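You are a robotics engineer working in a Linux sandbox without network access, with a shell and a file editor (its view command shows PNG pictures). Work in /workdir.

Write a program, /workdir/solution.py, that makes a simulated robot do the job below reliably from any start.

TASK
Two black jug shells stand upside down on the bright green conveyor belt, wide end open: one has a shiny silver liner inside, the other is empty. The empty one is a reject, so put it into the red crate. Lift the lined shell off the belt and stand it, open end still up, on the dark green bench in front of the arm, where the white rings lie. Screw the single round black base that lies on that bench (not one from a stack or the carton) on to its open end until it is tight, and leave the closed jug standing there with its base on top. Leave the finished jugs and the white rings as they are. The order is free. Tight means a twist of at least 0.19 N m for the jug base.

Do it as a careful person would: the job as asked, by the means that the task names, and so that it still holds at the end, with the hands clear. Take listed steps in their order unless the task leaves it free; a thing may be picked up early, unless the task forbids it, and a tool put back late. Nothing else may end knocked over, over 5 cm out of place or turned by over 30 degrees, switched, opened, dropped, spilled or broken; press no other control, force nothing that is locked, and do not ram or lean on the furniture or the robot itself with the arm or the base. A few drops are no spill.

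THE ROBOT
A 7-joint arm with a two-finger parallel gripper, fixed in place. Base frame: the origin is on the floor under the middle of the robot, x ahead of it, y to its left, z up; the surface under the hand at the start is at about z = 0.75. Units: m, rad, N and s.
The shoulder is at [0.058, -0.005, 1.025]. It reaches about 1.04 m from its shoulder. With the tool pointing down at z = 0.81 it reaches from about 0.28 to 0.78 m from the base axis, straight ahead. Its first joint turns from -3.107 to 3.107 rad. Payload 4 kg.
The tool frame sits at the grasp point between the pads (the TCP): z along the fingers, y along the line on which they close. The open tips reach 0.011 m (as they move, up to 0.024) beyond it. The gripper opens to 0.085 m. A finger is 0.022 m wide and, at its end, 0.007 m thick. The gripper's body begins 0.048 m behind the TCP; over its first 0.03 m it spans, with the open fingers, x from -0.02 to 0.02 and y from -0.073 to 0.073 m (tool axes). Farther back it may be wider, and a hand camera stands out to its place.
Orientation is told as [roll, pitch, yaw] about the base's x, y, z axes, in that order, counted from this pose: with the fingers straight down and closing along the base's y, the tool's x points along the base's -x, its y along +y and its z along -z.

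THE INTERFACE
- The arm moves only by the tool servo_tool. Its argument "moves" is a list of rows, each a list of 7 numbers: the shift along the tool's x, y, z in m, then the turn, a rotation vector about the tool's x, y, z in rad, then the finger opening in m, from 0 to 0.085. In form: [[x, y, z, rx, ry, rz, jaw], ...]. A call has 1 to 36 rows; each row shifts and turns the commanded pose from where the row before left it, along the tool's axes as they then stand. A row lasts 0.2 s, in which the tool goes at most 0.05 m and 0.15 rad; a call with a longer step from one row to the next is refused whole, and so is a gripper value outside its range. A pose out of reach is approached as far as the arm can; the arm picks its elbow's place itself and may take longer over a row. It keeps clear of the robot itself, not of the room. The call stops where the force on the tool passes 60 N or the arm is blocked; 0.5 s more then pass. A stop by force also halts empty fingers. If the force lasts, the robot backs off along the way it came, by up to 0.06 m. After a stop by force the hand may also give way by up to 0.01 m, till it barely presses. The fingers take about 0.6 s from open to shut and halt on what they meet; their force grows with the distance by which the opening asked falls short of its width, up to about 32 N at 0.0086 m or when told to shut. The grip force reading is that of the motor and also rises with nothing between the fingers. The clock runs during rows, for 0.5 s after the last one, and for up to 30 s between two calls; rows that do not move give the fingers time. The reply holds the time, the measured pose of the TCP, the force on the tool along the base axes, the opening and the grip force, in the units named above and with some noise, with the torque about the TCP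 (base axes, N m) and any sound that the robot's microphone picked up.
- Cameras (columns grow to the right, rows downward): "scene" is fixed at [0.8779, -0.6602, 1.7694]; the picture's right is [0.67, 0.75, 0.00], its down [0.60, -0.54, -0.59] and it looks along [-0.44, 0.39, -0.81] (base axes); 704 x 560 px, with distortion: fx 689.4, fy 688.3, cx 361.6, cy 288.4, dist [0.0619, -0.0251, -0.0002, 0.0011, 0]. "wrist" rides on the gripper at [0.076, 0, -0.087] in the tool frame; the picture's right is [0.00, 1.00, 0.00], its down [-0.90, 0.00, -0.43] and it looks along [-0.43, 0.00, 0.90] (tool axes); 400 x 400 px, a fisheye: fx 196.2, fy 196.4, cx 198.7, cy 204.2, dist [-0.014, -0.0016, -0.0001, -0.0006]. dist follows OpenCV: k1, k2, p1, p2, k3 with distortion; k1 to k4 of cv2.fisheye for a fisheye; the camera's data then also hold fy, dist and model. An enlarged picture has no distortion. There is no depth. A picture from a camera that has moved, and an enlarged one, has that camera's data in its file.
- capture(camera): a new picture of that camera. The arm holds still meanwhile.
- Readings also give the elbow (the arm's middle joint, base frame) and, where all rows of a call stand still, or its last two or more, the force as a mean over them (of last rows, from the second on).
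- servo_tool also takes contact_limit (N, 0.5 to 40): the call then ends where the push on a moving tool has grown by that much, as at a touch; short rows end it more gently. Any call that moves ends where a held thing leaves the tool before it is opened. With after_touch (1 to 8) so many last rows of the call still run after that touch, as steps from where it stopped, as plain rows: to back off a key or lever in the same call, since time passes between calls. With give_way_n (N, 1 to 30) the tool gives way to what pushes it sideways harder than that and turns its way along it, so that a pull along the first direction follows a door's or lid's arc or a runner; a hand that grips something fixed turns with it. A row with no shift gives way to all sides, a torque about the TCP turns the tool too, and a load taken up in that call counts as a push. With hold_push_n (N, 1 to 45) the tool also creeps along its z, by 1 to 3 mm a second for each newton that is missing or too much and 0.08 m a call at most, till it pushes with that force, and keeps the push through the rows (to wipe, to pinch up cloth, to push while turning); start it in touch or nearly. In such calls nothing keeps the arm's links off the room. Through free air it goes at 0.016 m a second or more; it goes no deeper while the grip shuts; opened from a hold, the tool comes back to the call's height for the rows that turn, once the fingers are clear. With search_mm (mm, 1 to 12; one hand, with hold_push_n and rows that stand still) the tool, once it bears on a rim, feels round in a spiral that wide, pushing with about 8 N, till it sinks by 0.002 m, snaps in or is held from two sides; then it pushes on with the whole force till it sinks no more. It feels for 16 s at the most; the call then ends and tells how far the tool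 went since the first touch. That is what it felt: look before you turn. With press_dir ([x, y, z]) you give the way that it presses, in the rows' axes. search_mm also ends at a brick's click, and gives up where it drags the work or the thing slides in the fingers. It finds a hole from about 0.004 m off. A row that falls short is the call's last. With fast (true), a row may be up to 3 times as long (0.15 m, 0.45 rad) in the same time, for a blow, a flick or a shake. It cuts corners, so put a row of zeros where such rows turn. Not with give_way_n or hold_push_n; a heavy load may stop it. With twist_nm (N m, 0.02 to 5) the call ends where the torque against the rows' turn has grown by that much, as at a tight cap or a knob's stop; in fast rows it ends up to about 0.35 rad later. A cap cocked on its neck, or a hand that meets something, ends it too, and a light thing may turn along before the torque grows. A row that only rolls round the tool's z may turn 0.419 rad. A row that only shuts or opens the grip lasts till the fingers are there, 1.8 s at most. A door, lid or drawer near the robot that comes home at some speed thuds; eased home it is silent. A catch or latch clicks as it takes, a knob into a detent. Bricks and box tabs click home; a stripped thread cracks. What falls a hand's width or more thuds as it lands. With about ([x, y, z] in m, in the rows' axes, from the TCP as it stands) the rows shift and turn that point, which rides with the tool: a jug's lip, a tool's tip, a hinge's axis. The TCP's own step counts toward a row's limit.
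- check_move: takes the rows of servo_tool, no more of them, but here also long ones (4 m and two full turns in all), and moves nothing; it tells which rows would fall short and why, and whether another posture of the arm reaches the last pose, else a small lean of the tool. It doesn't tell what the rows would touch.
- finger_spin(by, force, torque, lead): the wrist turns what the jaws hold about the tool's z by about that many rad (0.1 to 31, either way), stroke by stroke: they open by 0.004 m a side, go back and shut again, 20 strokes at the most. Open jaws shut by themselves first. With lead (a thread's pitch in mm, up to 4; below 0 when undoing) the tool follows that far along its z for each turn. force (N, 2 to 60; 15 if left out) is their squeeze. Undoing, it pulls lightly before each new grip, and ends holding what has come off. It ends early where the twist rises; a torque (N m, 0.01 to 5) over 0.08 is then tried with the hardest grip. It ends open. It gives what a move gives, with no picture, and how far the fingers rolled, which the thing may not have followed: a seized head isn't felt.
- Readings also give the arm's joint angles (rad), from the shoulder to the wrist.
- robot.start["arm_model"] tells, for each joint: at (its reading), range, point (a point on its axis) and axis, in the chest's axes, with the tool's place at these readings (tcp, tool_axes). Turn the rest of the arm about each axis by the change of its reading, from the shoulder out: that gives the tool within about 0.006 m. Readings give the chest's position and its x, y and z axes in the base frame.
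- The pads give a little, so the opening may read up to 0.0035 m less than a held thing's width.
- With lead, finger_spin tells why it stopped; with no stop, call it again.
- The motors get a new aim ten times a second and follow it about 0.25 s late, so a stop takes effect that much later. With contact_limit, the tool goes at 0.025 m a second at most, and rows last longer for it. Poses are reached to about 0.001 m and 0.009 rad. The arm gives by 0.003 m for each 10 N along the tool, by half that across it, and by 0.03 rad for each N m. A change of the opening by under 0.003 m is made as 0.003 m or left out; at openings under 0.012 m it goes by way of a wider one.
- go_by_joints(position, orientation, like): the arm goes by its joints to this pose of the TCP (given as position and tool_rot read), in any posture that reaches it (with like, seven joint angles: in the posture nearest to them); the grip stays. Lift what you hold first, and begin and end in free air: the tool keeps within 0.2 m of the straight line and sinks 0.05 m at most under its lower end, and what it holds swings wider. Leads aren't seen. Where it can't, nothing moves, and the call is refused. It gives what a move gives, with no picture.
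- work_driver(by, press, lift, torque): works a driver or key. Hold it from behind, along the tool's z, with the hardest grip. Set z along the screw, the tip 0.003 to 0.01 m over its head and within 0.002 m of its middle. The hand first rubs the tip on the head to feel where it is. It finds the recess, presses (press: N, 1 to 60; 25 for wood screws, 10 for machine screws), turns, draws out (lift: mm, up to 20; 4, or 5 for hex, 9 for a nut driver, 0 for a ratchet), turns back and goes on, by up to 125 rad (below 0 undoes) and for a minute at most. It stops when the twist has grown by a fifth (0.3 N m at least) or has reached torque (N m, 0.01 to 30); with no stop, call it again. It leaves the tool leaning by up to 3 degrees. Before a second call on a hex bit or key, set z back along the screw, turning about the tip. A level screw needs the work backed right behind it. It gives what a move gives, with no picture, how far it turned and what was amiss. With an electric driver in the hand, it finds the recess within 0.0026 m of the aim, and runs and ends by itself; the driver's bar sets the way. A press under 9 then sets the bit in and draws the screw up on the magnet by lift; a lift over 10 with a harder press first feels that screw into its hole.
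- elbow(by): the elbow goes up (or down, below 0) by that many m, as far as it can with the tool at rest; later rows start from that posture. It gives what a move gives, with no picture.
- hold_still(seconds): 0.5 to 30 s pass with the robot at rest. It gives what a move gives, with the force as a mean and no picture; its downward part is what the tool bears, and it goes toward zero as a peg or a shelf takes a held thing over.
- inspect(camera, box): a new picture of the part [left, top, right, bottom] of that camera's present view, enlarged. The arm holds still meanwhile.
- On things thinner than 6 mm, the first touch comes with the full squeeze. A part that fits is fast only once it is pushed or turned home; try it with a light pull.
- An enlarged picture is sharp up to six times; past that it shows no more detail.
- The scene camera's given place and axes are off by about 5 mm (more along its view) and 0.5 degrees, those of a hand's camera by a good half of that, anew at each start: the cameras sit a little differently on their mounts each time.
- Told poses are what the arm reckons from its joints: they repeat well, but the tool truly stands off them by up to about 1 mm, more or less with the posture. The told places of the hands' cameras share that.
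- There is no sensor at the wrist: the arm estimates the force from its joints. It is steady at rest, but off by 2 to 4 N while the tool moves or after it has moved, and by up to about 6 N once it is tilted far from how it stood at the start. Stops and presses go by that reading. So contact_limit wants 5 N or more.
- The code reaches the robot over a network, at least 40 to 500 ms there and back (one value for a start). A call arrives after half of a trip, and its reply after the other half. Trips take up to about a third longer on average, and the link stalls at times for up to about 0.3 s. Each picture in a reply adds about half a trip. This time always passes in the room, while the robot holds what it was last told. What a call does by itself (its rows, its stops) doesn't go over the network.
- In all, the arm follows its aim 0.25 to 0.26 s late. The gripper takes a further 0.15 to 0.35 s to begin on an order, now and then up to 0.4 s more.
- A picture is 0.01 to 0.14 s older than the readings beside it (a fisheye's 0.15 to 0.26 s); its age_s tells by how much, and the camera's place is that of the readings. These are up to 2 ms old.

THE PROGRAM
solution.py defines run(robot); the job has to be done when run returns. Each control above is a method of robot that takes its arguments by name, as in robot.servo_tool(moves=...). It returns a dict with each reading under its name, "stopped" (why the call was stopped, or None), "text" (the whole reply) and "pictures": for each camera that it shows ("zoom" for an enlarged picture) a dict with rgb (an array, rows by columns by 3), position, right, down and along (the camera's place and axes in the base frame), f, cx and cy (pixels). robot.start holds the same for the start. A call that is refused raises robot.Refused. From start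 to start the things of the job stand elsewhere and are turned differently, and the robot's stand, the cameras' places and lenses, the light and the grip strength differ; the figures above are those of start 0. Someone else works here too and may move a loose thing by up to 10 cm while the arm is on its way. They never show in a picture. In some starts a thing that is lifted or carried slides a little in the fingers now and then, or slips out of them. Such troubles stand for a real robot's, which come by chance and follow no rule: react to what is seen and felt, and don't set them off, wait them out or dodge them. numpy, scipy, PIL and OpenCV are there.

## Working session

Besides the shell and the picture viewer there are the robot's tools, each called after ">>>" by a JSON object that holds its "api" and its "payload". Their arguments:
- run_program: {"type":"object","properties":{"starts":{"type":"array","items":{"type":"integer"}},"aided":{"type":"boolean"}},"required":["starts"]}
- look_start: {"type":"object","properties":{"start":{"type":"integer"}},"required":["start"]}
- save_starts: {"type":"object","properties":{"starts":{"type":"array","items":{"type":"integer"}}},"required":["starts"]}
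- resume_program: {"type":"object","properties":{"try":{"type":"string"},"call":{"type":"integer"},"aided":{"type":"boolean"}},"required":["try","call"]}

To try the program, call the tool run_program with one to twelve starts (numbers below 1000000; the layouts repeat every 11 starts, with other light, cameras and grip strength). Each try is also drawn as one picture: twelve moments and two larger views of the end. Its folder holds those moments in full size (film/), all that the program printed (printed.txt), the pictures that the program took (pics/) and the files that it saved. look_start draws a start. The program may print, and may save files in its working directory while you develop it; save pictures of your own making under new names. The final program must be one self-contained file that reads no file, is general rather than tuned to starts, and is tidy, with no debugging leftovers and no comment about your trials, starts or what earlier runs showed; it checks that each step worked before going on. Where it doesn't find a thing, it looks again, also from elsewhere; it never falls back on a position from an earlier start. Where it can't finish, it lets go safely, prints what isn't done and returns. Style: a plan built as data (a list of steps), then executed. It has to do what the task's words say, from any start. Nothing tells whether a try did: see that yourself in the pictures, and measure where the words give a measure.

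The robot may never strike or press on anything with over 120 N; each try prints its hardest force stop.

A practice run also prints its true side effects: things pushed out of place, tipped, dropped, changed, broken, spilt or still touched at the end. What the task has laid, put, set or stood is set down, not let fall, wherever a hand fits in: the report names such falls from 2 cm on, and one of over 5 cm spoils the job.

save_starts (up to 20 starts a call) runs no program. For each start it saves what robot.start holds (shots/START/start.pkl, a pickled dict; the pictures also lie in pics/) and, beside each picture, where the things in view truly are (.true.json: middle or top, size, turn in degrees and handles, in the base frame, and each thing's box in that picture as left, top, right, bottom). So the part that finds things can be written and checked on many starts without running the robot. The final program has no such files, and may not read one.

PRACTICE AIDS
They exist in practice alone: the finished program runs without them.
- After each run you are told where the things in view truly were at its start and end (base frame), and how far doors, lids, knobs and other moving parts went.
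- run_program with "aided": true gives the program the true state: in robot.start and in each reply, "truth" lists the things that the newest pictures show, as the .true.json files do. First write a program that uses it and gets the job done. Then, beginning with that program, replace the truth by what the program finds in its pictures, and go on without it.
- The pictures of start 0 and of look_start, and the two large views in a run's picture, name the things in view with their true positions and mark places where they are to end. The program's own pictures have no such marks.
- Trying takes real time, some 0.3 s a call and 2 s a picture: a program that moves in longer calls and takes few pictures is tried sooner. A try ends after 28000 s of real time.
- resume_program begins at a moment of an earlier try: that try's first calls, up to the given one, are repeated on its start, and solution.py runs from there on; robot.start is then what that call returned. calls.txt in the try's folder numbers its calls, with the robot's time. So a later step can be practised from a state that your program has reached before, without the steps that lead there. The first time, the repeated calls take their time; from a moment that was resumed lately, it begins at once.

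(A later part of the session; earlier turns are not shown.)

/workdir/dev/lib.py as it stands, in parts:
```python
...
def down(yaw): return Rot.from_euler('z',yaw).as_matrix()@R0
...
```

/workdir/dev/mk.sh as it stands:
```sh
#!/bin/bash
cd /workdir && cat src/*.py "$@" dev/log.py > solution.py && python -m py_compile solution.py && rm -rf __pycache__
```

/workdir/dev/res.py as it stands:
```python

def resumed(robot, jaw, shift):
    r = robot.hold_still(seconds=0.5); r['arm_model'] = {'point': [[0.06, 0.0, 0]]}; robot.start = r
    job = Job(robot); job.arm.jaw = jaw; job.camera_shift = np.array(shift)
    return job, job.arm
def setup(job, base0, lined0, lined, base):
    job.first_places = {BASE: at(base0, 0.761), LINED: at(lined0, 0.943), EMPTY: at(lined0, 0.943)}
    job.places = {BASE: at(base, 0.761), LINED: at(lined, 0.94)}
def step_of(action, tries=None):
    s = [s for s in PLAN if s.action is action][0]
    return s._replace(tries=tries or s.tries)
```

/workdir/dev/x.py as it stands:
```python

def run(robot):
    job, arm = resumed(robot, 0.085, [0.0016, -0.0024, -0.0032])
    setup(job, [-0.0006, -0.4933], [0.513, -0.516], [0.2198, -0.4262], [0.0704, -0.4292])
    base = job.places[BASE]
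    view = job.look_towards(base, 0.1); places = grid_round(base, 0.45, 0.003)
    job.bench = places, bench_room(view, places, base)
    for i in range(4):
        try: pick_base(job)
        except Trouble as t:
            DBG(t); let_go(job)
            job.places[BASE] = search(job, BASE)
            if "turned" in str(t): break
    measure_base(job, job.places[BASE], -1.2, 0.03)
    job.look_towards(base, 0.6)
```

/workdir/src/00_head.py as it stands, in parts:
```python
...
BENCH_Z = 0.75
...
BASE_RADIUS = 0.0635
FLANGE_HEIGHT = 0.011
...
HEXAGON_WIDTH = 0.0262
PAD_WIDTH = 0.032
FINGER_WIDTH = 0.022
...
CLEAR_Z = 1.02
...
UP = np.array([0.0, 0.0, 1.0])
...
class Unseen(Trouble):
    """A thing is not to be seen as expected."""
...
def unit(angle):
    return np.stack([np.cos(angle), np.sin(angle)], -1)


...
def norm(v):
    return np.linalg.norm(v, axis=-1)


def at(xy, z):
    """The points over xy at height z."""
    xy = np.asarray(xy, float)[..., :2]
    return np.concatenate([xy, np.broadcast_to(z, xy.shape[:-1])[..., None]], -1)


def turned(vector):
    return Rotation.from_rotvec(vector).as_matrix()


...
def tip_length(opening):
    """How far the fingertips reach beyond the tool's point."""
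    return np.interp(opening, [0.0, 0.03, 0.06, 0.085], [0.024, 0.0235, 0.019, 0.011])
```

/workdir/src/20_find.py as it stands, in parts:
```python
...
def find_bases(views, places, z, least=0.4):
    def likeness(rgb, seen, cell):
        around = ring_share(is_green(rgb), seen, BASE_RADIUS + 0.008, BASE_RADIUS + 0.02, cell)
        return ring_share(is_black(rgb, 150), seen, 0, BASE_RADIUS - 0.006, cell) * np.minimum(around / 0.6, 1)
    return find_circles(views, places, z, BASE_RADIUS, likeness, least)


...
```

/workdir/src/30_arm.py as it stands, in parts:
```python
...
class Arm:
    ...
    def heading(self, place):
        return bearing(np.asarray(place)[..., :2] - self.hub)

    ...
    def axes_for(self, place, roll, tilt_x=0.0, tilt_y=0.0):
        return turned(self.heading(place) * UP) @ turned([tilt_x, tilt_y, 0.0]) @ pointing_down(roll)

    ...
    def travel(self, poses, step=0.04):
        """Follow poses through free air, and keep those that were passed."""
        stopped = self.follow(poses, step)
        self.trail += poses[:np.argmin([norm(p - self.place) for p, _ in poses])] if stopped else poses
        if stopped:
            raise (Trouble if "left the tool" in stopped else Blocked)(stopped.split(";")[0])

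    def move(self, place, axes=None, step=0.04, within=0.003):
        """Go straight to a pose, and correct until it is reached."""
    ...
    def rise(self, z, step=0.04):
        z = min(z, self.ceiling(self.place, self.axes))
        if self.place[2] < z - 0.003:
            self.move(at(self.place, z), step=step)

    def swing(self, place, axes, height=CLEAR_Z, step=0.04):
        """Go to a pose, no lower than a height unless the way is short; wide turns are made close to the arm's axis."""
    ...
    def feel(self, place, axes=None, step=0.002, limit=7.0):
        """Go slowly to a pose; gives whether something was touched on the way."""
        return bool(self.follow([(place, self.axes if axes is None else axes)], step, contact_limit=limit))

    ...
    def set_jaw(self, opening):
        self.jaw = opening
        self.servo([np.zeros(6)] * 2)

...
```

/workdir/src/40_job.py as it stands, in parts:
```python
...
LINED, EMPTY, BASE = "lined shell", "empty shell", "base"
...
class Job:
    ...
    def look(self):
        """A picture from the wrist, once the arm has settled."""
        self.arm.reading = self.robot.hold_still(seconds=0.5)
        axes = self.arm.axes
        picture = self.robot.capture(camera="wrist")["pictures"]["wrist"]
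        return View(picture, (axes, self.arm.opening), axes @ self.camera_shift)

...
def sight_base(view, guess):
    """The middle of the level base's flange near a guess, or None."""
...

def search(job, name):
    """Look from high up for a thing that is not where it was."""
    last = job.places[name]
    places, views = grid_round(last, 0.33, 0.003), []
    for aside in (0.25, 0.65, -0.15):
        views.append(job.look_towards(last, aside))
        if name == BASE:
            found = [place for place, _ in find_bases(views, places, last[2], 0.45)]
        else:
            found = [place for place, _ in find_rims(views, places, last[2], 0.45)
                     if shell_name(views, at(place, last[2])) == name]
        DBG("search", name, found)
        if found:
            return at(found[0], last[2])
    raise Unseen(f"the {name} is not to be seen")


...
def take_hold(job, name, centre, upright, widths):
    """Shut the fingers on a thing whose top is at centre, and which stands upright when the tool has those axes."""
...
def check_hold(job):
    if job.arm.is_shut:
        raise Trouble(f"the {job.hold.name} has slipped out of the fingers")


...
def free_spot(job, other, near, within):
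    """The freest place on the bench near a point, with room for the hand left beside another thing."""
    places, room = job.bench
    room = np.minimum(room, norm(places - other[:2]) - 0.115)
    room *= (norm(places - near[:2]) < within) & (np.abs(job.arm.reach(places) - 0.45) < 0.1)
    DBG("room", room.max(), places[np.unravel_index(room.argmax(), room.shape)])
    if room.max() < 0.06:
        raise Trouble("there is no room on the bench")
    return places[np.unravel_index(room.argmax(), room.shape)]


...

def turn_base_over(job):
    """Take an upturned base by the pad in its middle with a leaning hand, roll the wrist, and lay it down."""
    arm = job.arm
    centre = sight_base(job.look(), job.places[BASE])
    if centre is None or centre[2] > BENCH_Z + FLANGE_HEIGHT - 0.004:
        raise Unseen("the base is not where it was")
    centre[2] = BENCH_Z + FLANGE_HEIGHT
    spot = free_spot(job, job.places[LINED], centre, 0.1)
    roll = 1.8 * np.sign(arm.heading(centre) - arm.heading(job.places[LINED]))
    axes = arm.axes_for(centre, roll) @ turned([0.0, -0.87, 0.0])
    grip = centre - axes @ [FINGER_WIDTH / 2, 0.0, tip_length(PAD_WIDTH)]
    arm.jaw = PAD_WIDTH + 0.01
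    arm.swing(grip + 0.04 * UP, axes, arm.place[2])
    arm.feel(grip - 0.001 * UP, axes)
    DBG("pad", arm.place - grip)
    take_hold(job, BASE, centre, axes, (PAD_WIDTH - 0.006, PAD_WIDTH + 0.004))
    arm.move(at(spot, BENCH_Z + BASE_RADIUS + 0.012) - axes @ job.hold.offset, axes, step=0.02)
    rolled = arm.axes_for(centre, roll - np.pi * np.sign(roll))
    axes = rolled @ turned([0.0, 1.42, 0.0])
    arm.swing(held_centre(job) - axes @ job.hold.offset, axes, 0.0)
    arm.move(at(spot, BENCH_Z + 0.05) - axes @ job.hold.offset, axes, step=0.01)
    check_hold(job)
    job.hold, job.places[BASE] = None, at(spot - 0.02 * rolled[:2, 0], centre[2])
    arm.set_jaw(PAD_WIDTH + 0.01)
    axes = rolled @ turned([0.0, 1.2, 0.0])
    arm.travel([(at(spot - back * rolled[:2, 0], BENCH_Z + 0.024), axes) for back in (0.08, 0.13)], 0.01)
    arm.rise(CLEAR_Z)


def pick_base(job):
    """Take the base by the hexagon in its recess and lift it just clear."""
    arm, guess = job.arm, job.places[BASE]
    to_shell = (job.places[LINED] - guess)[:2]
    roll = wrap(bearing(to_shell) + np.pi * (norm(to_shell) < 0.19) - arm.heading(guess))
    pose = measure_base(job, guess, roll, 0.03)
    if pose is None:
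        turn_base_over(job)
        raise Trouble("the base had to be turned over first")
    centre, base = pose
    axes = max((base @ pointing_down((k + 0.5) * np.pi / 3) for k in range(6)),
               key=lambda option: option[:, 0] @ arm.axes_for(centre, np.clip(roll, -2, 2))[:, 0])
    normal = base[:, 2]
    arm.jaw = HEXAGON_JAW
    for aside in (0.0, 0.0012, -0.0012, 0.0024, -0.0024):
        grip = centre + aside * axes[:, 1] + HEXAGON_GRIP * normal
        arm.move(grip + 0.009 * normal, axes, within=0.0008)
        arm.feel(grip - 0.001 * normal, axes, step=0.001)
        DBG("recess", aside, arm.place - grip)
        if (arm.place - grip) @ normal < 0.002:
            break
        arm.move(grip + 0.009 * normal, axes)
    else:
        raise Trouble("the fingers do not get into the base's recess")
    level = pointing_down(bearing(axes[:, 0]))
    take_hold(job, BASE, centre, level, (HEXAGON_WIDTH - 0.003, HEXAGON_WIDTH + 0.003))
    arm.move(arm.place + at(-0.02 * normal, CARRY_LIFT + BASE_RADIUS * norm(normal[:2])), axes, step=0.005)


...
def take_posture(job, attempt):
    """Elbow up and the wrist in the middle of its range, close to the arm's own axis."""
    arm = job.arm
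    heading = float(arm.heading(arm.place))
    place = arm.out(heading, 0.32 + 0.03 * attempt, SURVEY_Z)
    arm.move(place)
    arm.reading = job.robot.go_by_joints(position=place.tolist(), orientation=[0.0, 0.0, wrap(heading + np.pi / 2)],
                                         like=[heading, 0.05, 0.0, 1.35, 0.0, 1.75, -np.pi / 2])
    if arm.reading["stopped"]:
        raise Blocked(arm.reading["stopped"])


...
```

```bash
cd /workdir; grep "turn_base_over\|^## \(pad\|meas\)" runs/024_start107/log.txt | grep -v "capture\|hold_still" | sed 's/jug s\[[^ ]*//g; s/empty[^ ]*//; s/<[a-z_<]*//; s/Tz [^ ]*//; s/; the comm.*//' | cut -c1-240
```

```text
## measured [0.0653, -0.4323, 0.7437] 3.434 0.273
13 swing [11] t230.5 [0.0551,-0.4309,0.8253] [-0.002,-0.871,-0.218] F[-0.3,0.7,-2.2]  o 0.0416 0.0 q[-2.7,1.1,-0.9,1.8,-0.2,0.7,-1.2] ||   jug b[0.065,-0.433,0.758]-2/180
14 feel [21,7.0] t235.7 [0.0554,-0.4311,0.7845] [0.002,-0.876,-0.213] F[-0.3,-0.3,3.8]  o 0.0416 0.1 q[-2.6,1.2,-0.8,1.8,-0.1,0.7,-1.1] ||   jug b[0.065,-0.433,0.758]-2/180
## pad [0.0004, -0.0008, 0.0001]
15 set_jaw [2] t237.8 [0.055,-0.4311,0.7852] [0.007,-0.876,-0.214] F[-0.5,-0.2,5.7]  o 0.0332 20.1 q[-2.6,1.1,-0.8,1.8,-0.1,0.7,-1.1] ||   jug b[0.065,-0.433,0.758]-2/180
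16 move [6] t239.9 [0.0009,-0.5106,0.8475] [0.005,-0.871,-0.227] F[-2.1,-0.5,-2.7]  o 0.0332 19.8 q[-2.6,1.1,-0.8,1.5,-0.2,1.0,-1.2] ||   jug b[0.011,-0.513,0.821]-3/180
17 swing [26] t246.1 [-0.0136,-0.5068,0.8151] [0.003,1.419,2.925] F[2.2,0.0,0.8]  o 0.0332 19.9 q[-2.8,2.0,-1.7,1.2,0.6,1.4,1.6] ||   jug b[0.013,-0.512,0.825]-27/49
18 move [3] t247.6 [-0.0144,-0.5075,0.7921] [0.005,1.419,2.935] F[1.3,-0.7,0.2]  o 0.0332 19.8 q[-2.8,2.0,-1.7,1.2,0.6,1.4,1.6] ||   jug b[0.012,-0.513,0.802]-26/49
19 set_jaw [2] t249.1 [-0.014,-0.5075,0.7921] [0.007,1.417,2.939] F[1.3,-0.7,0.1]  o 0.0424 0.1 q[-2.8,2.0,-1.7,1.2,0.6,1.4,1.6] ||   jug b[0.019,-0.513,0.795]-32/44
20 turn_base_over [12] t252.4 [-0.1162,-0.4845,0.7739] [0.003,1.204,2.925] F[2.4,-0.4,-0.1]  o 0.042 0.0 q[-2.8,1.9,-1.7,1.0,0.7,1.5,1.7] ||   jug b[-0.07,-0.497,0.777]-34/20 jug b[-0.354,-0.464,0.48]70/0
21 move [7] t254.8 [-0.116,-0.4841,1.0206] [0.003,1.201,2.925] F[2.2,0.5,-1.1]  o 0.0424 0.0 q[-2.8,1.5,-1.8,1.1,0.5,1.6,1.3] ||   jug b[0.028,-0.485,0.76]-100/179
## measured [0.0278, -0.4843, 0.7457] 3.443 0.2921
```

```bash
cd /workdir && python - <<'EOF'
p='/workdir/src/40_job.py'; s=open(p).read()
a=s.index('def turn_base_over'); b=s.index('def pick_base')
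s=s[:a]+'''def turn_base_over(job):
    """Take an upturned base by the pad in its middle with a leaning hand, roll the wrist, and lay it down."""
    arm = job.arm
    centre = sight_base(job.look(), job.places[BASE])
    if centre is None or centre[2] > BENCH_Z + FLANGE_HEIGHT - 0.004:
        raise Unseen("the base is not where it was")
    centre[2] = BENCH_Z + FLANGE_HEIGHT
    spot = free_spot(job, job.places[LINED], centre, 0.1)
    roll = 1.8 * np.sign(arm.heading(centre) - arm.heading(job.places[LINED]))
    back, rolled = unit(arm.heading(centre) + roll), arm.axes_for(centre, roll + np.pi)
    axes = arm.axes_for(centre, roll) @ turned([0.0, -0.87, 0.0])
    grip = centre - axes @ [FINGER_WIDTH / 2, 0.0, tip_length(PAD_WIDTH)]
    arm.jaw = PAD_WIDTH + 0.01
    arm.swing(grip + 0.04 * UP, axes, 0.0)
    arm.feel(grip - 0.001 * UP, axes)
    DBG("pad", arm.place - grip)
    take_hold(job, BASE, centre, axes, (PAD_WIDTH - 0.006, PAD_WIDTH + 0.004))
    flat = rolled @ turned([0.0, 1.42, 0.0])
    for height, axes in ((BASE_RADIUS + 0.012, axes), (BASE_RADIUS + 0.012, flat), (0.046, flat)):
        arm.swing(at(spot - 0.035 * back, BENCH_Z + height) - axes @ job.hold.offset, axes, 0.0, step=0.015)
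    check_hold(job)
    job.hold, job.places[BASE] = None, at(spot, centre[2])
    arm.set_jaw(PAD_WIDTH + 0.01)
    steep = rolled @ turned([0.0, 0.4, 0.0])
    arm.travel([(at(spot + way * back, BENCH_Z + 0.03), steep) for way in (0.025, 0.115)], 0.01)
    arm.rise(CLEAR_Z)
    take_posture(job, 0)


'''+s[b:]
s=s.replace('''    room = np.minimum(room, norm(places - other[:2]) - 0.115)
''','''    room = 0.9 * np.minimum(room, norm(places - other[:2]) - 0.115) + 0.1 * room
''').replace('''    arm.move(place)
    arm.reading = job.robot.go_by''','''    arm.travel([(place, arm.axes)])
    arm.reading = job.robot.go_by''').replace('''            found = [place for place, _ in find_bases(views, places, last[2], 0.45)]
''','''            found = [place for place, _ in find_bases(views, places, last[2], 0.45) if is_on_bench(job, place)]
''').replace('''def search(job''','''def is_on_bench(job, place):
    if job.bench is None:
        return norm(place - job.first_places[BASE][:2]) < 0.15
    places, room = job.bench
    return ndimage.binary_fill_holes(room > 0)[norm(places - place) < 0.03].any()


def search(job''')
open(p,'w').write(s)
EOF
sed -i 's/^PAD_WIDTH = 0.032/PAD_WIDTH = 0.033/' src/00_head.py
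dev/mk.sh dev/res.py dev/x.py
```

```text
(no output)
```

>>> {"api": "resume_program", "payload": {"try": "021_start107", "call": 107, "aided": true}}

```text
start 107: the program crashed; ended at 273 s after 32 calls; force stops 0; side effects: base tipped; base on the floor; base was dropped, not set down; picture: runs/025_start107/film.png
truly, at the start (base frame, m): empty jug shell middle [0.644, -0.381, 0.848], turned -135.0 degrees; reject crate middle [0.536, -0.013, 0.82], turned -132.0 degrees; jug shell middle [0.498, -0.52, 0.848], turned 15.0 degrees; near bench top [0.182, -0.395, 0.75], turned -135.0 degrees; silicone seal ring middle [0.195, -0.287, 0.752], turned -135.0 degrees; silicone seal ring middle [0.277, -0.162, 0.752], turned -115.0 degrees; silicone seal ring middle [0.378, -0.333, 0.752], turned -95.0 degrees
truly, at the end (base frame, m): empty jug shell middle [0.644, -0.381, 0.848], turned -135.0 degrees; reject crate middle [0.536, -0.013, 0.82], turned -132.0 degrees; jug shell middle [0.215, -0.412, 0.845], turned -71.0 degrees; near bench top [0.182, -0.395, 0.75], turned -135.0 degrees; jug shell's liner middle [0.218, -0.428, 0.852], turned 127.0 degrees
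truly, parts that move: pressure screw turns from 0 (shut) to 900 (open) degrees: 0 at the start, 0 to 0 on the way, 0 at the end
Traceback (most recent call last):
  File "solution.py", line 1160, in run
    try: pick_base(job)
         ~~~~~~~~~^^^^^
  File "solution.py", line 877, in pick_base
    turn_base_over(job)
    ~~~~~~~~~~~~~~^^^^^
  File "solution.py", line 860, in turn_base_over
    arm.swing(at(spot - 0.035 * back, BENCH_Z + height) - axes @ job.hold.offset, axes, 0.0, step=0.015)
    ~~~~~~~~~^^^^^^^^^^^^^^^^^^^^^^^^^^^^^^^^^^^^^^^^^^^^^^^^^^^^^^^^^^^^^^^^^^^^^^^^^^^^^^^^^^^^^^^^^^^
  File "solution.py", line 537, in swing
    self.travel(poses + [(place, axes)], step)
    ~~~~~~~~~~~^^^^^^^^^^^^^^^^^^^^^^^^^^^^^^^
  File "solution.py", line 508, in travel
    raise (Trouble if "left the tool" in stopped else Blocked)(stopped.split(";")[0])
<run_path>.Trouble: stopped in row 22: the held thing left the tool

During handling of the above exception, another exception occurred:

Traceback (most recent call last):
  File "solution.py", line 1203, in run
    _run(L)
    ~~~~^^^
  File "solution.py", line 1163, in run
    job.places[BASE] = search(job, BASE)
                       ~~~~~~^^^^^^^^^^^
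  File "solution.py", line 664, in search
    raise Unseen(f"the {name} is not to be seen")
<run_path>.Unseen: the base is not to be seen
```

```bash
cd /workdir; grep "turn_base_over\|^## \(pad\|meas\|room\)" runs/025_start107/log.txt | grep -v "capture\|hold_still" | sed 's/jug s\[[^ ]*//g; s/empty[^ ]*//; s/<[a-z_<]*//; s/Tz [^ ]*//; s/; the comm.*//; s/\] \[[^]]*\] F/] F/' | cut -c1-240
```

```text
## measured [0.0653, -0.4332, 0.7471] 6.1616 0.3305
## room 0.1133 [0.0104, -0.5162]
13 swing [9] t229.9 [0.0551,-0.4308,0.8239] F[0.4,0.2,-0.8]  o 0.0428 0.0 q[-2.6,1.0,-0.7,1.8,-0.4,0.7,-1.0] ||   jug b[0.065,-0.433,0.758]-2/180
14 feel [21,7.0] t235.0 [0.0558,-0.431,0.7843] F[-0.6,1.6,4.2]  o 0.0428 0.6 q[-2.6,1.1,-0.7,1.8,-0.4,0.7,-0.9] ||   jug b[0.065,-0.433,0.758]-2/180
## pad [0.0005, -0.0002, 0.0]
15 set_jaw [2] t237.1 [0.0554,-0.4318,0.7853] F[-1.6,-0.4,6.6]  o 0.0332 19.5 q[-2.6,1.1,-0.7,1.8,-0.4,0.7,-0.9] ||   jug b[0.065,-0.434,0.758]-2/180
16 swing [10] t240.1 [0.0347,-0.5219,0.8467] F[-2.3,-0.4,-2.1]  o 0.0332 19.5 q[-2.4,1.0,-0.6,1.5,-0.4,1.0,-1.1] ||   jug b[0.045,-0.524,0.82]-2/180
17 swing [26] t245.2 [0.0229,-0.5182,0.8218] F[0.4,-0.1,0.7]  o 0.0 13.7 q[-2.8,1.8,-1.4,1.3,0.3,1.1,1.2] ||   jug b[0.071,-0.523,0.798]9/50 !! stopped in row 22: the held thing left the tool
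```

```bash
cd /workdir && ls src dev && cat dev/mk.sh dev/log.py dev/res.py dev/x.py && wc -l src/*.py
```

```text
dev:
e1.py
e2.py
e3.py
e4.py
fit.py
lg.py
lib.py
log.py
lt.sh
m0.png
m1.png
m1.py
mk.sh
mont.py
off.py
old
res.py
sm.py
t.png
t1.py
t2.py
t3.py
t4.py
t5.py
tile.py
truth.py
util.py
x.py

src:
00_head.py
10_view.py
20_find.py
25_fit.py
30_arm.py
40_job.py
#!/bin/bash
cd /workdir && cat src/*.py "$@" dev/log.py > solution.py && python -m py_compile solution.py && rm -rf __pycache__


_run = run
class _Log:
    def __init__(s, robot):
        s._r = robot; s.Refused = robot.Refused; s.start = robot.start; s.f = open('log.txt', 'w'); s.n = 0
    def __getattr__(s, name):
        fn = getattr(s._r, name)
        def call(**k):
            import inspect as I
            st = [f.function for f in I.stack(0)[1:] if f.function not in ('run', 'call', '<module>', 'servo', 'follow', '<listcomp>','_run_code','_run_module_as_main','travel','execute','attempt')]
            st = st[:st.index('main')] if 'main' in st else st
            try: r = fn(**k)
            except Exception as e:
                s.f.write(f'REFUSED {name} {e}\n'); s.f.flush(); raise
            s.n += 1
            o = {a: (len(b) if a == 'moves' else b) for a, b in k.items() if a not in ('like', 'orientation', 'position')}
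            t = f"{s.n} {'<'.join(st[:3])} {name if name != 'servo_tool' else ''}{list(o.values())}"
            if 'position' in r and name not in ('capture', 'inspect'):
                t += f" t{r['time_s']} {r['position']} {r['tool_rot']} F{r['ft_force']} Tz {r['wrist_torque'][2]} o {r['opening']} {r['finger_force']} q{[round(q, 1) for q in r['joint angles']]}"
                T = [x for x in r.get('truth', []) if x['name'] in ("jug shell", 'jug base', 'empty jug shell') and not (x['name'] == 'jug base' and x['tilt'] == 180 and abs(x['centre'][2] - 0.761) < 0.0015)]
                if T: t += ' || ' + ' '.join(f"{x['name'][:5]}{x['centre']}{x['yaw']:.0f}/{x['tilt']}" for x in T)
            known = ('time_s', 'position', 'tool_rot', 'ft_force', 'wrist_torque', 'opening', 'finger_force', 'joint', 'elbow', 'chest', 'mean force')
            if name not in ('capture', 'inspect'):
                t += ''.join(' !! ' + l[:150] for l in r['text'].splitlines() if not l.startswith(known))
            s.f.write(t.replace(', ', ',') + '\n'); s.f.flush()
            return r
        return call
def run(robot):
    import builtins
    L = _Log(robot)
    def p(*a):
        builtins.print(*a); L.f.write('# ' + ' '.join(map(str, a)) + '\n'); L.f.flush()
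    def d(*a):
        L.f.write('## ' + ' '.join(str(np.round(x, 4).tolist()) if isinstance(x, (np.ndarray, float)) else str(x) for x in a) + '\n'); L.f.flush()
    globals()['print'] = p; globals()['DBG'] = d
    _run(L)

def resumed(robot, jaw, shift):
    r = robot.hold_still(seconds=0.5); r['arm_model'] = {'point': [[0.06, 0.0, 0]]}; robot.start = r
    job = Job(robot); job.arm.jaw = jaw; job.camera_shift = np.array(shift)
    return job, job.arm
def setup(job, base0, lined0, lined, base):
    job.first_places = {BASE: at(base0, 0.761), LINED: at(lined0, 0.943), EMPTY: at(lined0, 0.943)}
    job.places = {BASE: at(base, 0.761), LINED: at(lined, 0.94)}
def step_of(action, tries=None):
    s = [s for s in PLAN if s.action is action][0]
    return s._replace(tries=tries or s.tries)

def run(robot):
    job, arm = resumed(robot, 0.085, [0.0016, -0.0024, -0.0032])
    setup(job, [-0.0006, -0.4933], [0.513, -0.516], [0.2198, -0.4262], [0.0704, -0.4292])
    base = job.places[BASE]
    view = job.look_towards(base, 0.1); places = grid_round(base, 0.45, 0.003)
    job.bench = places, bench_room(view, places, base)
    for i in range(4):
        try: pick_base(job)
        except Trouble as t:
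            DBG(t); let_go(job)
            job.places[BASE] = search(job, BASE)
            if "turned" in str(t): break
    measure_base(job, job.places[BASE], -1.2, 0.03)
    job.look_towards(base, 0.6)
   83 src/00_head.py
  127 src/10_view.py
  126 src/20_find.py
   73 src/25_fit.py
  149 src/30_arm.py
  582 src/40_job.py
 1140 total
```

```bash
cd /workdir && cat src/00_head.py src/10_view.py src/20_find.py
```

```text
"""Close the lined jug shell with its base on the bench, and crate the empty shell."""
from collections import namedtuple

import cv2
import numpy as np
from scipy import ndimage, optimize
from scipy.spatial.transform import Rotation

# Sizes of the parts, in m. Heights count from the surface that a part stands on.
BENCH_Z = 0.75
BELT_Z = 0.753
SHELL_HEIGHT = 0.19
RIM_RADIUS = 0.0613
BASE_RADIUS = 0.0635
FLANGE_HEIGHT = 0.011
RECESS_RADIUS = 0.0268
HEXAGON_WIDTH = 0.0262
PAD_WIDTH = 0.033
FINGER_WIDTH = 0.022
CAMERA_OUT = 0.076
CAMERA_BACK = 0.087
CRATE_HALF = np.array([0.18, 0.13])
CRATE_HEIGHT = 0.14
PROFILE = np.array([[0.036, 0.0], [0.039, 0.02], [0.046, 0.04], [0.052, 0.06], [0.057, 0.08], [0.061, 0.1],
                    [0.063, 0.12], [0.0645, 0.145], [0.064, 0.17], [0.0625, 0.19]])
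HANDLE = np.array([[0.066, 0.014], [0.078, 0.022], [0.087, 0.035], [0.091, 0.048], [0.091, 0.062], [0.089, 0.078],
                   [0.085, 0.094], [0.078, 0.11]])
SHOULDER_Z = 1.025
FULL_STRETCH = 0.715
HAND_LENGTH = 0.298
FREE_REACH = 0.42
CLEAR_Z = 1.02
TURNING_Z = 1.06
UP = np.array([0.0, 0.0, 1.0])


class Trouble(Exception):
    """A step did not work out."""


class Unseen(Trouble):
    """A thing is not to be seen as expected."""


class Blocked(Trouble):
    """The arm ran into something."""


def wrap(angle, period=2 * np.pi):
    return (angle + period / 2) % period - period / 2


def unit(angle):
    return np.stack([np.cos(angle), np.sin(angle)], -1)


def bearing(v):
    return np.arctan2(v[..., 1], v[..., 0])


def norm(v):
    return np.linalg.norm(v, axis=-1)


def at(xy, z):
    """The points over xy at height z."""
    xy = np.asarray(xy, float)[..., :2]
    return np.concatenate([xy, np.broadcast_to(z, xy.shape[:-1])[..., None]], -1)


def turned(vector):
    return Rotation.from_rotvec(vector).as_matrix()


def pointing_down(facing):
    """The tool's axes with the fingers down and the camera's side facing that way."""
    return turned(facing * UP) @ np.diag([1.0, -1.0, -1.0])


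def tip_length(opening):
    """How far the fingertips reach beyond the tool's point."""
    return np.interp(opening, [0.0, 0.03, 0.06, 0.085], [0.024, 0.0235, 0.019, 0.011])


# ---------------------------------------------------------------- pictures

class View:
    """A picture with its camera, read at points of the room."""

    def __init__(self, picture, hand=None, shift=0.0):
        self.camera = picture
        self.rgb = np.asarray(picture["rgb"], np.float32)
        self.eye = np.asarray(picture["position"], float) + shift
        self.axes = np.array([picture["right"], picture["down"], picture["along"]], float).T
        self.hand = hand

    def pixels(self, points):
        """Where the points show in the picture, and whether the lens takes them in."""
        camera = self.camera
        x, y, z = np.moveaxis((points - self.eye) @ self.axes, -1, 0)
        out = np.hypot(x, y) + 1e-9
        angle, k = np.arctan2(out, z), camera.get("dist")
        if camera.get("model") == "fisheye":
            scale = angle * np.polyval([*k[3::-1], 1], angle ** 2) / out
            x, y = x * scale, y * scale
        else:
            scale = np.tan(np.minimum(angle, 1.1)) / out
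            x, y = x * scale, y * scale
            if k is not None:
                r2 = np.minimum(x * x + y * y, 1.0)
                bend = 1 + k[0] * r2 + k[1] * r2 ** 2 + k[4] * r2 ** 3
                x, y = (x * bend + 2 * k[2] * x * y + k[3] * (r2 + 2 * x * x),
                        y * bend + 2 * k[3] * x * y + k[2] * (r2 + 2 * y * y))
        u = camera["f"] * x + camera["cx"]
        v = (camera.get("fy") or camera["f"]) * y + camera["cy"]
        return u, v, angle < 1.08

    def behind_hand(self, points):
        """Whether the gripper stands between the wrist camera and the points."""
        if self.hand is None:
            return np.zeros(points.shape[:-1], bool)
        axes, opening = self.hand
        x, y, z = np.moveaxis((points - self.eye) @ axes, -1, 0)
        way = (CAMERA_OUT - 0.012) / np.maximum(-x, 1e-6)
        side, back = np.abs(y * way) - opening / 2, CAMERA_BACK + tip_length(opening) + 0.009 - z * way
        return (back > 0.05) | (back > 0) & (side > -0.005 - 0.55 * back) & (side < 0.012 + 0.9 * back)

    def colours(self, points):
        """The colours at a 2-D array of points, and which of them are in sight."""
        u, v, taken = self.pixels(points)
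        rows, columns = self.rgb.shape[:2]
        seen = taken & (u > 1) & (v > 1) & (u < columns - 2) & (v < rows - 2) & ~self.behind_hand(points)
        rgb = cv2.remap(self.rgb, u.astype(np.float32), v.astype(np.float32), cv2.INTER_CUBIC,
                        borderMode=cv2.BORDER_REPLICATE)
        return np.clip(rgb, 0, 255), seen

    def grain(self, points):
        """The size of a pixel on a level surface at the points."""
        ray = points - self.eye
        return norm(ray) ** 2 / np.maximum(-ray[..., 2], 1e-3) / self.camera["f"]


def grid(low, high, cell):
    """Points of the floor plan, x along the first axis."""
    return np.stack(np.meshgrid(*(np.arange(a, b + cell / 2, cell) for a, b in zip(low, high)), indexing="ij"), -1)


def grid_round(centre, half, cell):
    half = np.ceil(half / cell) * cell
    return grid(np.asarray(centre)[:2] - half, np.asarray(centre)[:2] + half, cell)


def is_green(rgb, least=0.08):
    r, g, b = np.moveaxis(rgb, -1, 0)
    return (g - 0.7 * r - 0.3 * b > least * (g + 20)) & (g > b)


def is_red(rgb):
    r, g, b = np.moveaxis(rgb, -1, 0)
    return (r > 1.35 * g + 18) & (g - b < 0.25 * (r - g))


def is_black(rgb, limit=110):
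    return (rgb.max(-1) < limit) & (np.ptp(rgb, axis=-1) < 8 + 0.2 * rgb.max(-1))


def shade(rgb):
    return np.log(rgb.mean(-1) + 12)


def slide(image, kernel):
    """The mean of the image under the kernel, at each place."""
    kernel = (kernel / np.abs(kernel).sum()).astype(np.float32)
    return cv2.filter2D(image.astype(np.float32), -1, kernel, borderType=cv2.BORDER_CONSTANT)


def edge_field(rgb, seen, blur, soft):
    """Edges as complex numbers: twice their direction, and a strength that levels off at 1."""
    field, power = 0, 0
    for layer in np.moveaxis(np.log(rgb + 12), -1, 0):
        slope = (ndimage.gaussian_filter(layer, blur, order=(1, 0))
                 + 1j * ndimage.gaussian_filter(layer, blur, order=(0, 1)))
        field, power = field + slope ** 2 / 3, power + np.abs(slope) ** 2 / 3
    return seen * field / (power + soft ** 2)


def circle_support(rgb, seen, radius, cell):
    """For each place as a centre: how much of the circle runs along edges, and how much is in sight."""
    offsets = grid_round((0, 0), radius + 3 * cell, cell)
    band = np.exp(-0.5 * ((norm(offsets) - radius) / (0.8 * cell)) ** 2)
    field, twice = edge_field(rgb, seen, 0.8, 0.025), 2 * bearing(offsets)
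    support = slide(field.real, band * np.cos(twice)) + slide(field.imag, band * np.sin(twice))
    return support * 2 / np.pi, slide(seen, band)


def ring_share(mask, seen, inner, outer, cell):
    distance = norm(grid_round((0, 0), outer, cell))
    ring = 1.0 * ((distance >= inner) & (distance <= outer))
    return slide(mask & seen, ring) / (slide(seen, ring) + 1e-3)


def peaks(score, places, least, apart):
    """The best places, each with its score, best first."""
    found, score = [], score.copy()
    while score.max() > least:
        best = np.unravel_index(score.argmax(), score.shape)
        found.append((places[best], float(score[best])))
        score[norm(places - places[best]) < apart] = -np.inf
    return found


# ---------------------------------------------------------------- finding things

def find_circles(views, places, z, radius, likeness, least):
    """Level circles at height z on which the views agree, best first."""
    cell = places[1, 0, 0] - places[0, 0, 0]
    total, weights = 0, 0
    for view in views:
        rgb, seen = view.colours(at(places, z))
        support, in_sight = circle_support(rgb, seen, radius, cell)
        score = support / np.maximum(in_sight, 0.7) * likeness(rgb, seen, cell)
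        slack = 0.006 if view.hand else 0.02
        if len(views) > 1:
            score = 0.9 * ndimage.maximum_filter(score, 2 * round(slack / cell) + 1) + 0.1 * score
        weight = np.clip(2 * in_sight - 1, 0, 1) ** 2 / np.maximum(view.grain(at(places, z)) / 0.003, 1) ** 3
        total, weights = total + weight * score, weights + weight
    return peaks(total / (weights + 0.02), places, least, 1.5 * radius)


def find_rims(views, places, z, least=0.4):
    def likeness(rgb, seen, cell):
        return ring_share(is_black(rgb), seen, 0.042, 0.056, cell)
    return find_circles(views, places, z, RIM_RADIUS, likeness, least)


def find_bases(views, places, z, least=0.4):
    def likeness(rgb, seen, cell):
        around = ring_share(is_green(rgb), seen, BASE_RADIUS + 0.008, BASE_RADIUS + 0.02, cell)
        return ring_share(is_black(rgb, 150), seen, 0, BASE_RADIUS - 0.006, cell) * np.minimum(around / 0.6, 1)
    return find_circles(views, places, z, BASE_RADIUS, likeness, least)


def rising_edge(rgb):
    return ndimage.gaussian_filter(shade(rgb), (2.5, 1), order=(1, 0), mode=("nearest", "wrap")) / 0.006


def light_line(rgb):
    grey = np.log(rgb.min(-1) + 12)
    return -ndimage.gaussian_filter(grey, (5, 1), order=(2, 0), mode=("nearest", "wrap"), truncate=5) / 0.001


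def fit_circle(view, centre, z, radius, feature):
    """A level circle of known radius near a guess: its centre in space, and the share of it that was seen."""
    angles = np.linspace(0, 2 * np.pi, 180, endpoint=False)
    rays, basis = np.arange(len(angles)), np.column_stack([unit(angles), np.ones(len(angles))])
    offsets = np.arange(-0.016, 0.016, 0.0002)
    circle = np.array([*centre[:2], radius])
    for span in (0.005, 0.001):
        points = circle[:2] + (circle[2] + offsets)[:, None, None] * unit(angles)
        rgb, seen = view.colours(at(points, z))
        response = feature(rgb) * ndimage.minimum_filter(seen, (15, 1))
        ticks = np.arange(-span, span + 1e-6, 0.0005)
        shifts = np.stack(np.meshgrid(ticks, ticks, ticks), -1).reshape(-1, 3)
        index = np.round((shifts @ basis.T - offsets[0]) / 0.0002).astype(int)
        shift = shifts[np.log1p(np.maximum(response, 0))[index, rays].sum(1).argmax()]
        near = np.maximum(response, 0) * (np.abs(offsets[:, None] - basis @ shift) < 0.0012)
        found = near.max(0) > 1
        if found.sum() < 20:
            return at(centre, z), 0.0
        reach = (offsets @ near[:, found] ** 4) / (near[:, found] ** 4).sum(0)
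        fit = optimize.least_squares(lambda s: (basis[found] @ s - reach) / 0.0003, shift, loss="cauchy")
        circle += fit.x
    middle = view.eye + (at(circle, z) - view.eye) * radius / circle[2]
    return middle, float(np.sum(np.abs(fit.fun) < 2) / len(angles))


def liner_shine(views, centre):
    """How much of the place where a liner's top would be is bright, seen from the side."""
    places = grid_round(centre, 0.015, 0.002)
    shares = []
    for view in views:
        rgb, seen = view.colours(at(places, centre[2] - 0.015))
        ray = centre - view.eye
        if seen.mean() > 0.8 and 0.35 < norm(ray[:2]) / -ray[2] < 2:
            shares.append(np.mean(rgb.min(-1)[seen] > 100))
    return float(np.mean(shares)) if shares else None


def handle_direction(views, rim):
    """Which way the handle points from the axis of a standing shell."""
    angles = np.linspace(-np.pi, np.pi, 180, endpoint=False)
    foot = rim[2] - SHELL_HEIGHT
    points = at(rim[:2] + HANDLE[:, :1, None] * unit(angles), foot + HANDLE[:, 1:])
    score = np.zeros(len(angles))
    for view in views:
        rgb, seen = view.colours(points)
        ray = points - view.eye
        for radius, height in PROFILE:
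            crossing = view.eye + ray * ((foot + height - view.eye[2]) / ray[..., 2:])
            seen &= norm(crossing[..., :2] - rim[:2]) > radius + 0.006
        light = np.log(rgb[..., 1] + 12)
        beside = np.minimum(np.roll(light, 8, 1), np.roll(light, -8, 1))
        score += (seen * (np.clip(beside - light, 0, 0.6) - 0.2)).sum(0)
    return angles[ndimage.gaussian_filter1d(score, 1.5, mode="wrap").argmax()]


def find_crate(views, places):
    """The middle of the crate and the direction of its length, or None."""
    cell = places[1, 0, 0] - places[0, 0, 0]
    votes, counts = 0, 0
    for view in views:
        rgb, seen = view.colours(at(places, BENCH_Z + CRATE_HEIGHT))
        weight = (1.0 if view.hand else 0.3) * (seen & (np.ptp(rgb, axis=-1) > 6 + 0.15 * rgb.max(-1)))
        votes, counts = votes + weight * (2.0 * is_red(rgb) - 1), counts + weight
    red = votes / (counts + 0.05)
    offsets = grid_round((0, 0), norm(CRATE_HALF) + 0.04, cell)
    best = (0.3, None)
    for turn in np.radians(np.arange(0, 180, 3)):
        outside = (np.abs(offsets @ unit(turn + np.array([0, np.pi / 2])).T) - CRATE_HALF).max(-1)
        score = slide(red, -np.tanh(outside / cell) * np.exp(-(outside / 0.025) ** 2) + 0.1 * (outside < 0))
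        if score.max() > best[0]:
            best = (score.max(), (places[np.unravel_index(score.argmax(), score.shape)], turn))
    DBG("crate", best)
    return best[1]


def bench_room(view, places, base):
    """For each place on the bench that the base lies on, the distance to the nearest other thing or edge."""
    rgb, seen = view.colours(at(places, BENCH_Z))
    rgb, from_base = cv2.GaussianBlur(rgb, (0, 0), 1), norm(places - base[:2])
    bare = seen & is_green(rgb, 0.045) & (ndimage.white_tophat(rgb[..., 0], 11) < 55)
    patches, _ = ndimage.label(ndimage.binary_opening(bare | (from_base < BASE_RADIUS + 0.015), iterations=2))
    rest, _ = ndimage.label(patches != patches.flat[from_base.argmin()])
    cell = places[1, 0, 0] - places[0, 0, 0]
    specks = np.bincount(rest.ravel()) * cell ** 2 < 0.025 ** 2
    return ndimage.distance_transform_edt((rest == 0) | specks[rest]) * cell
```

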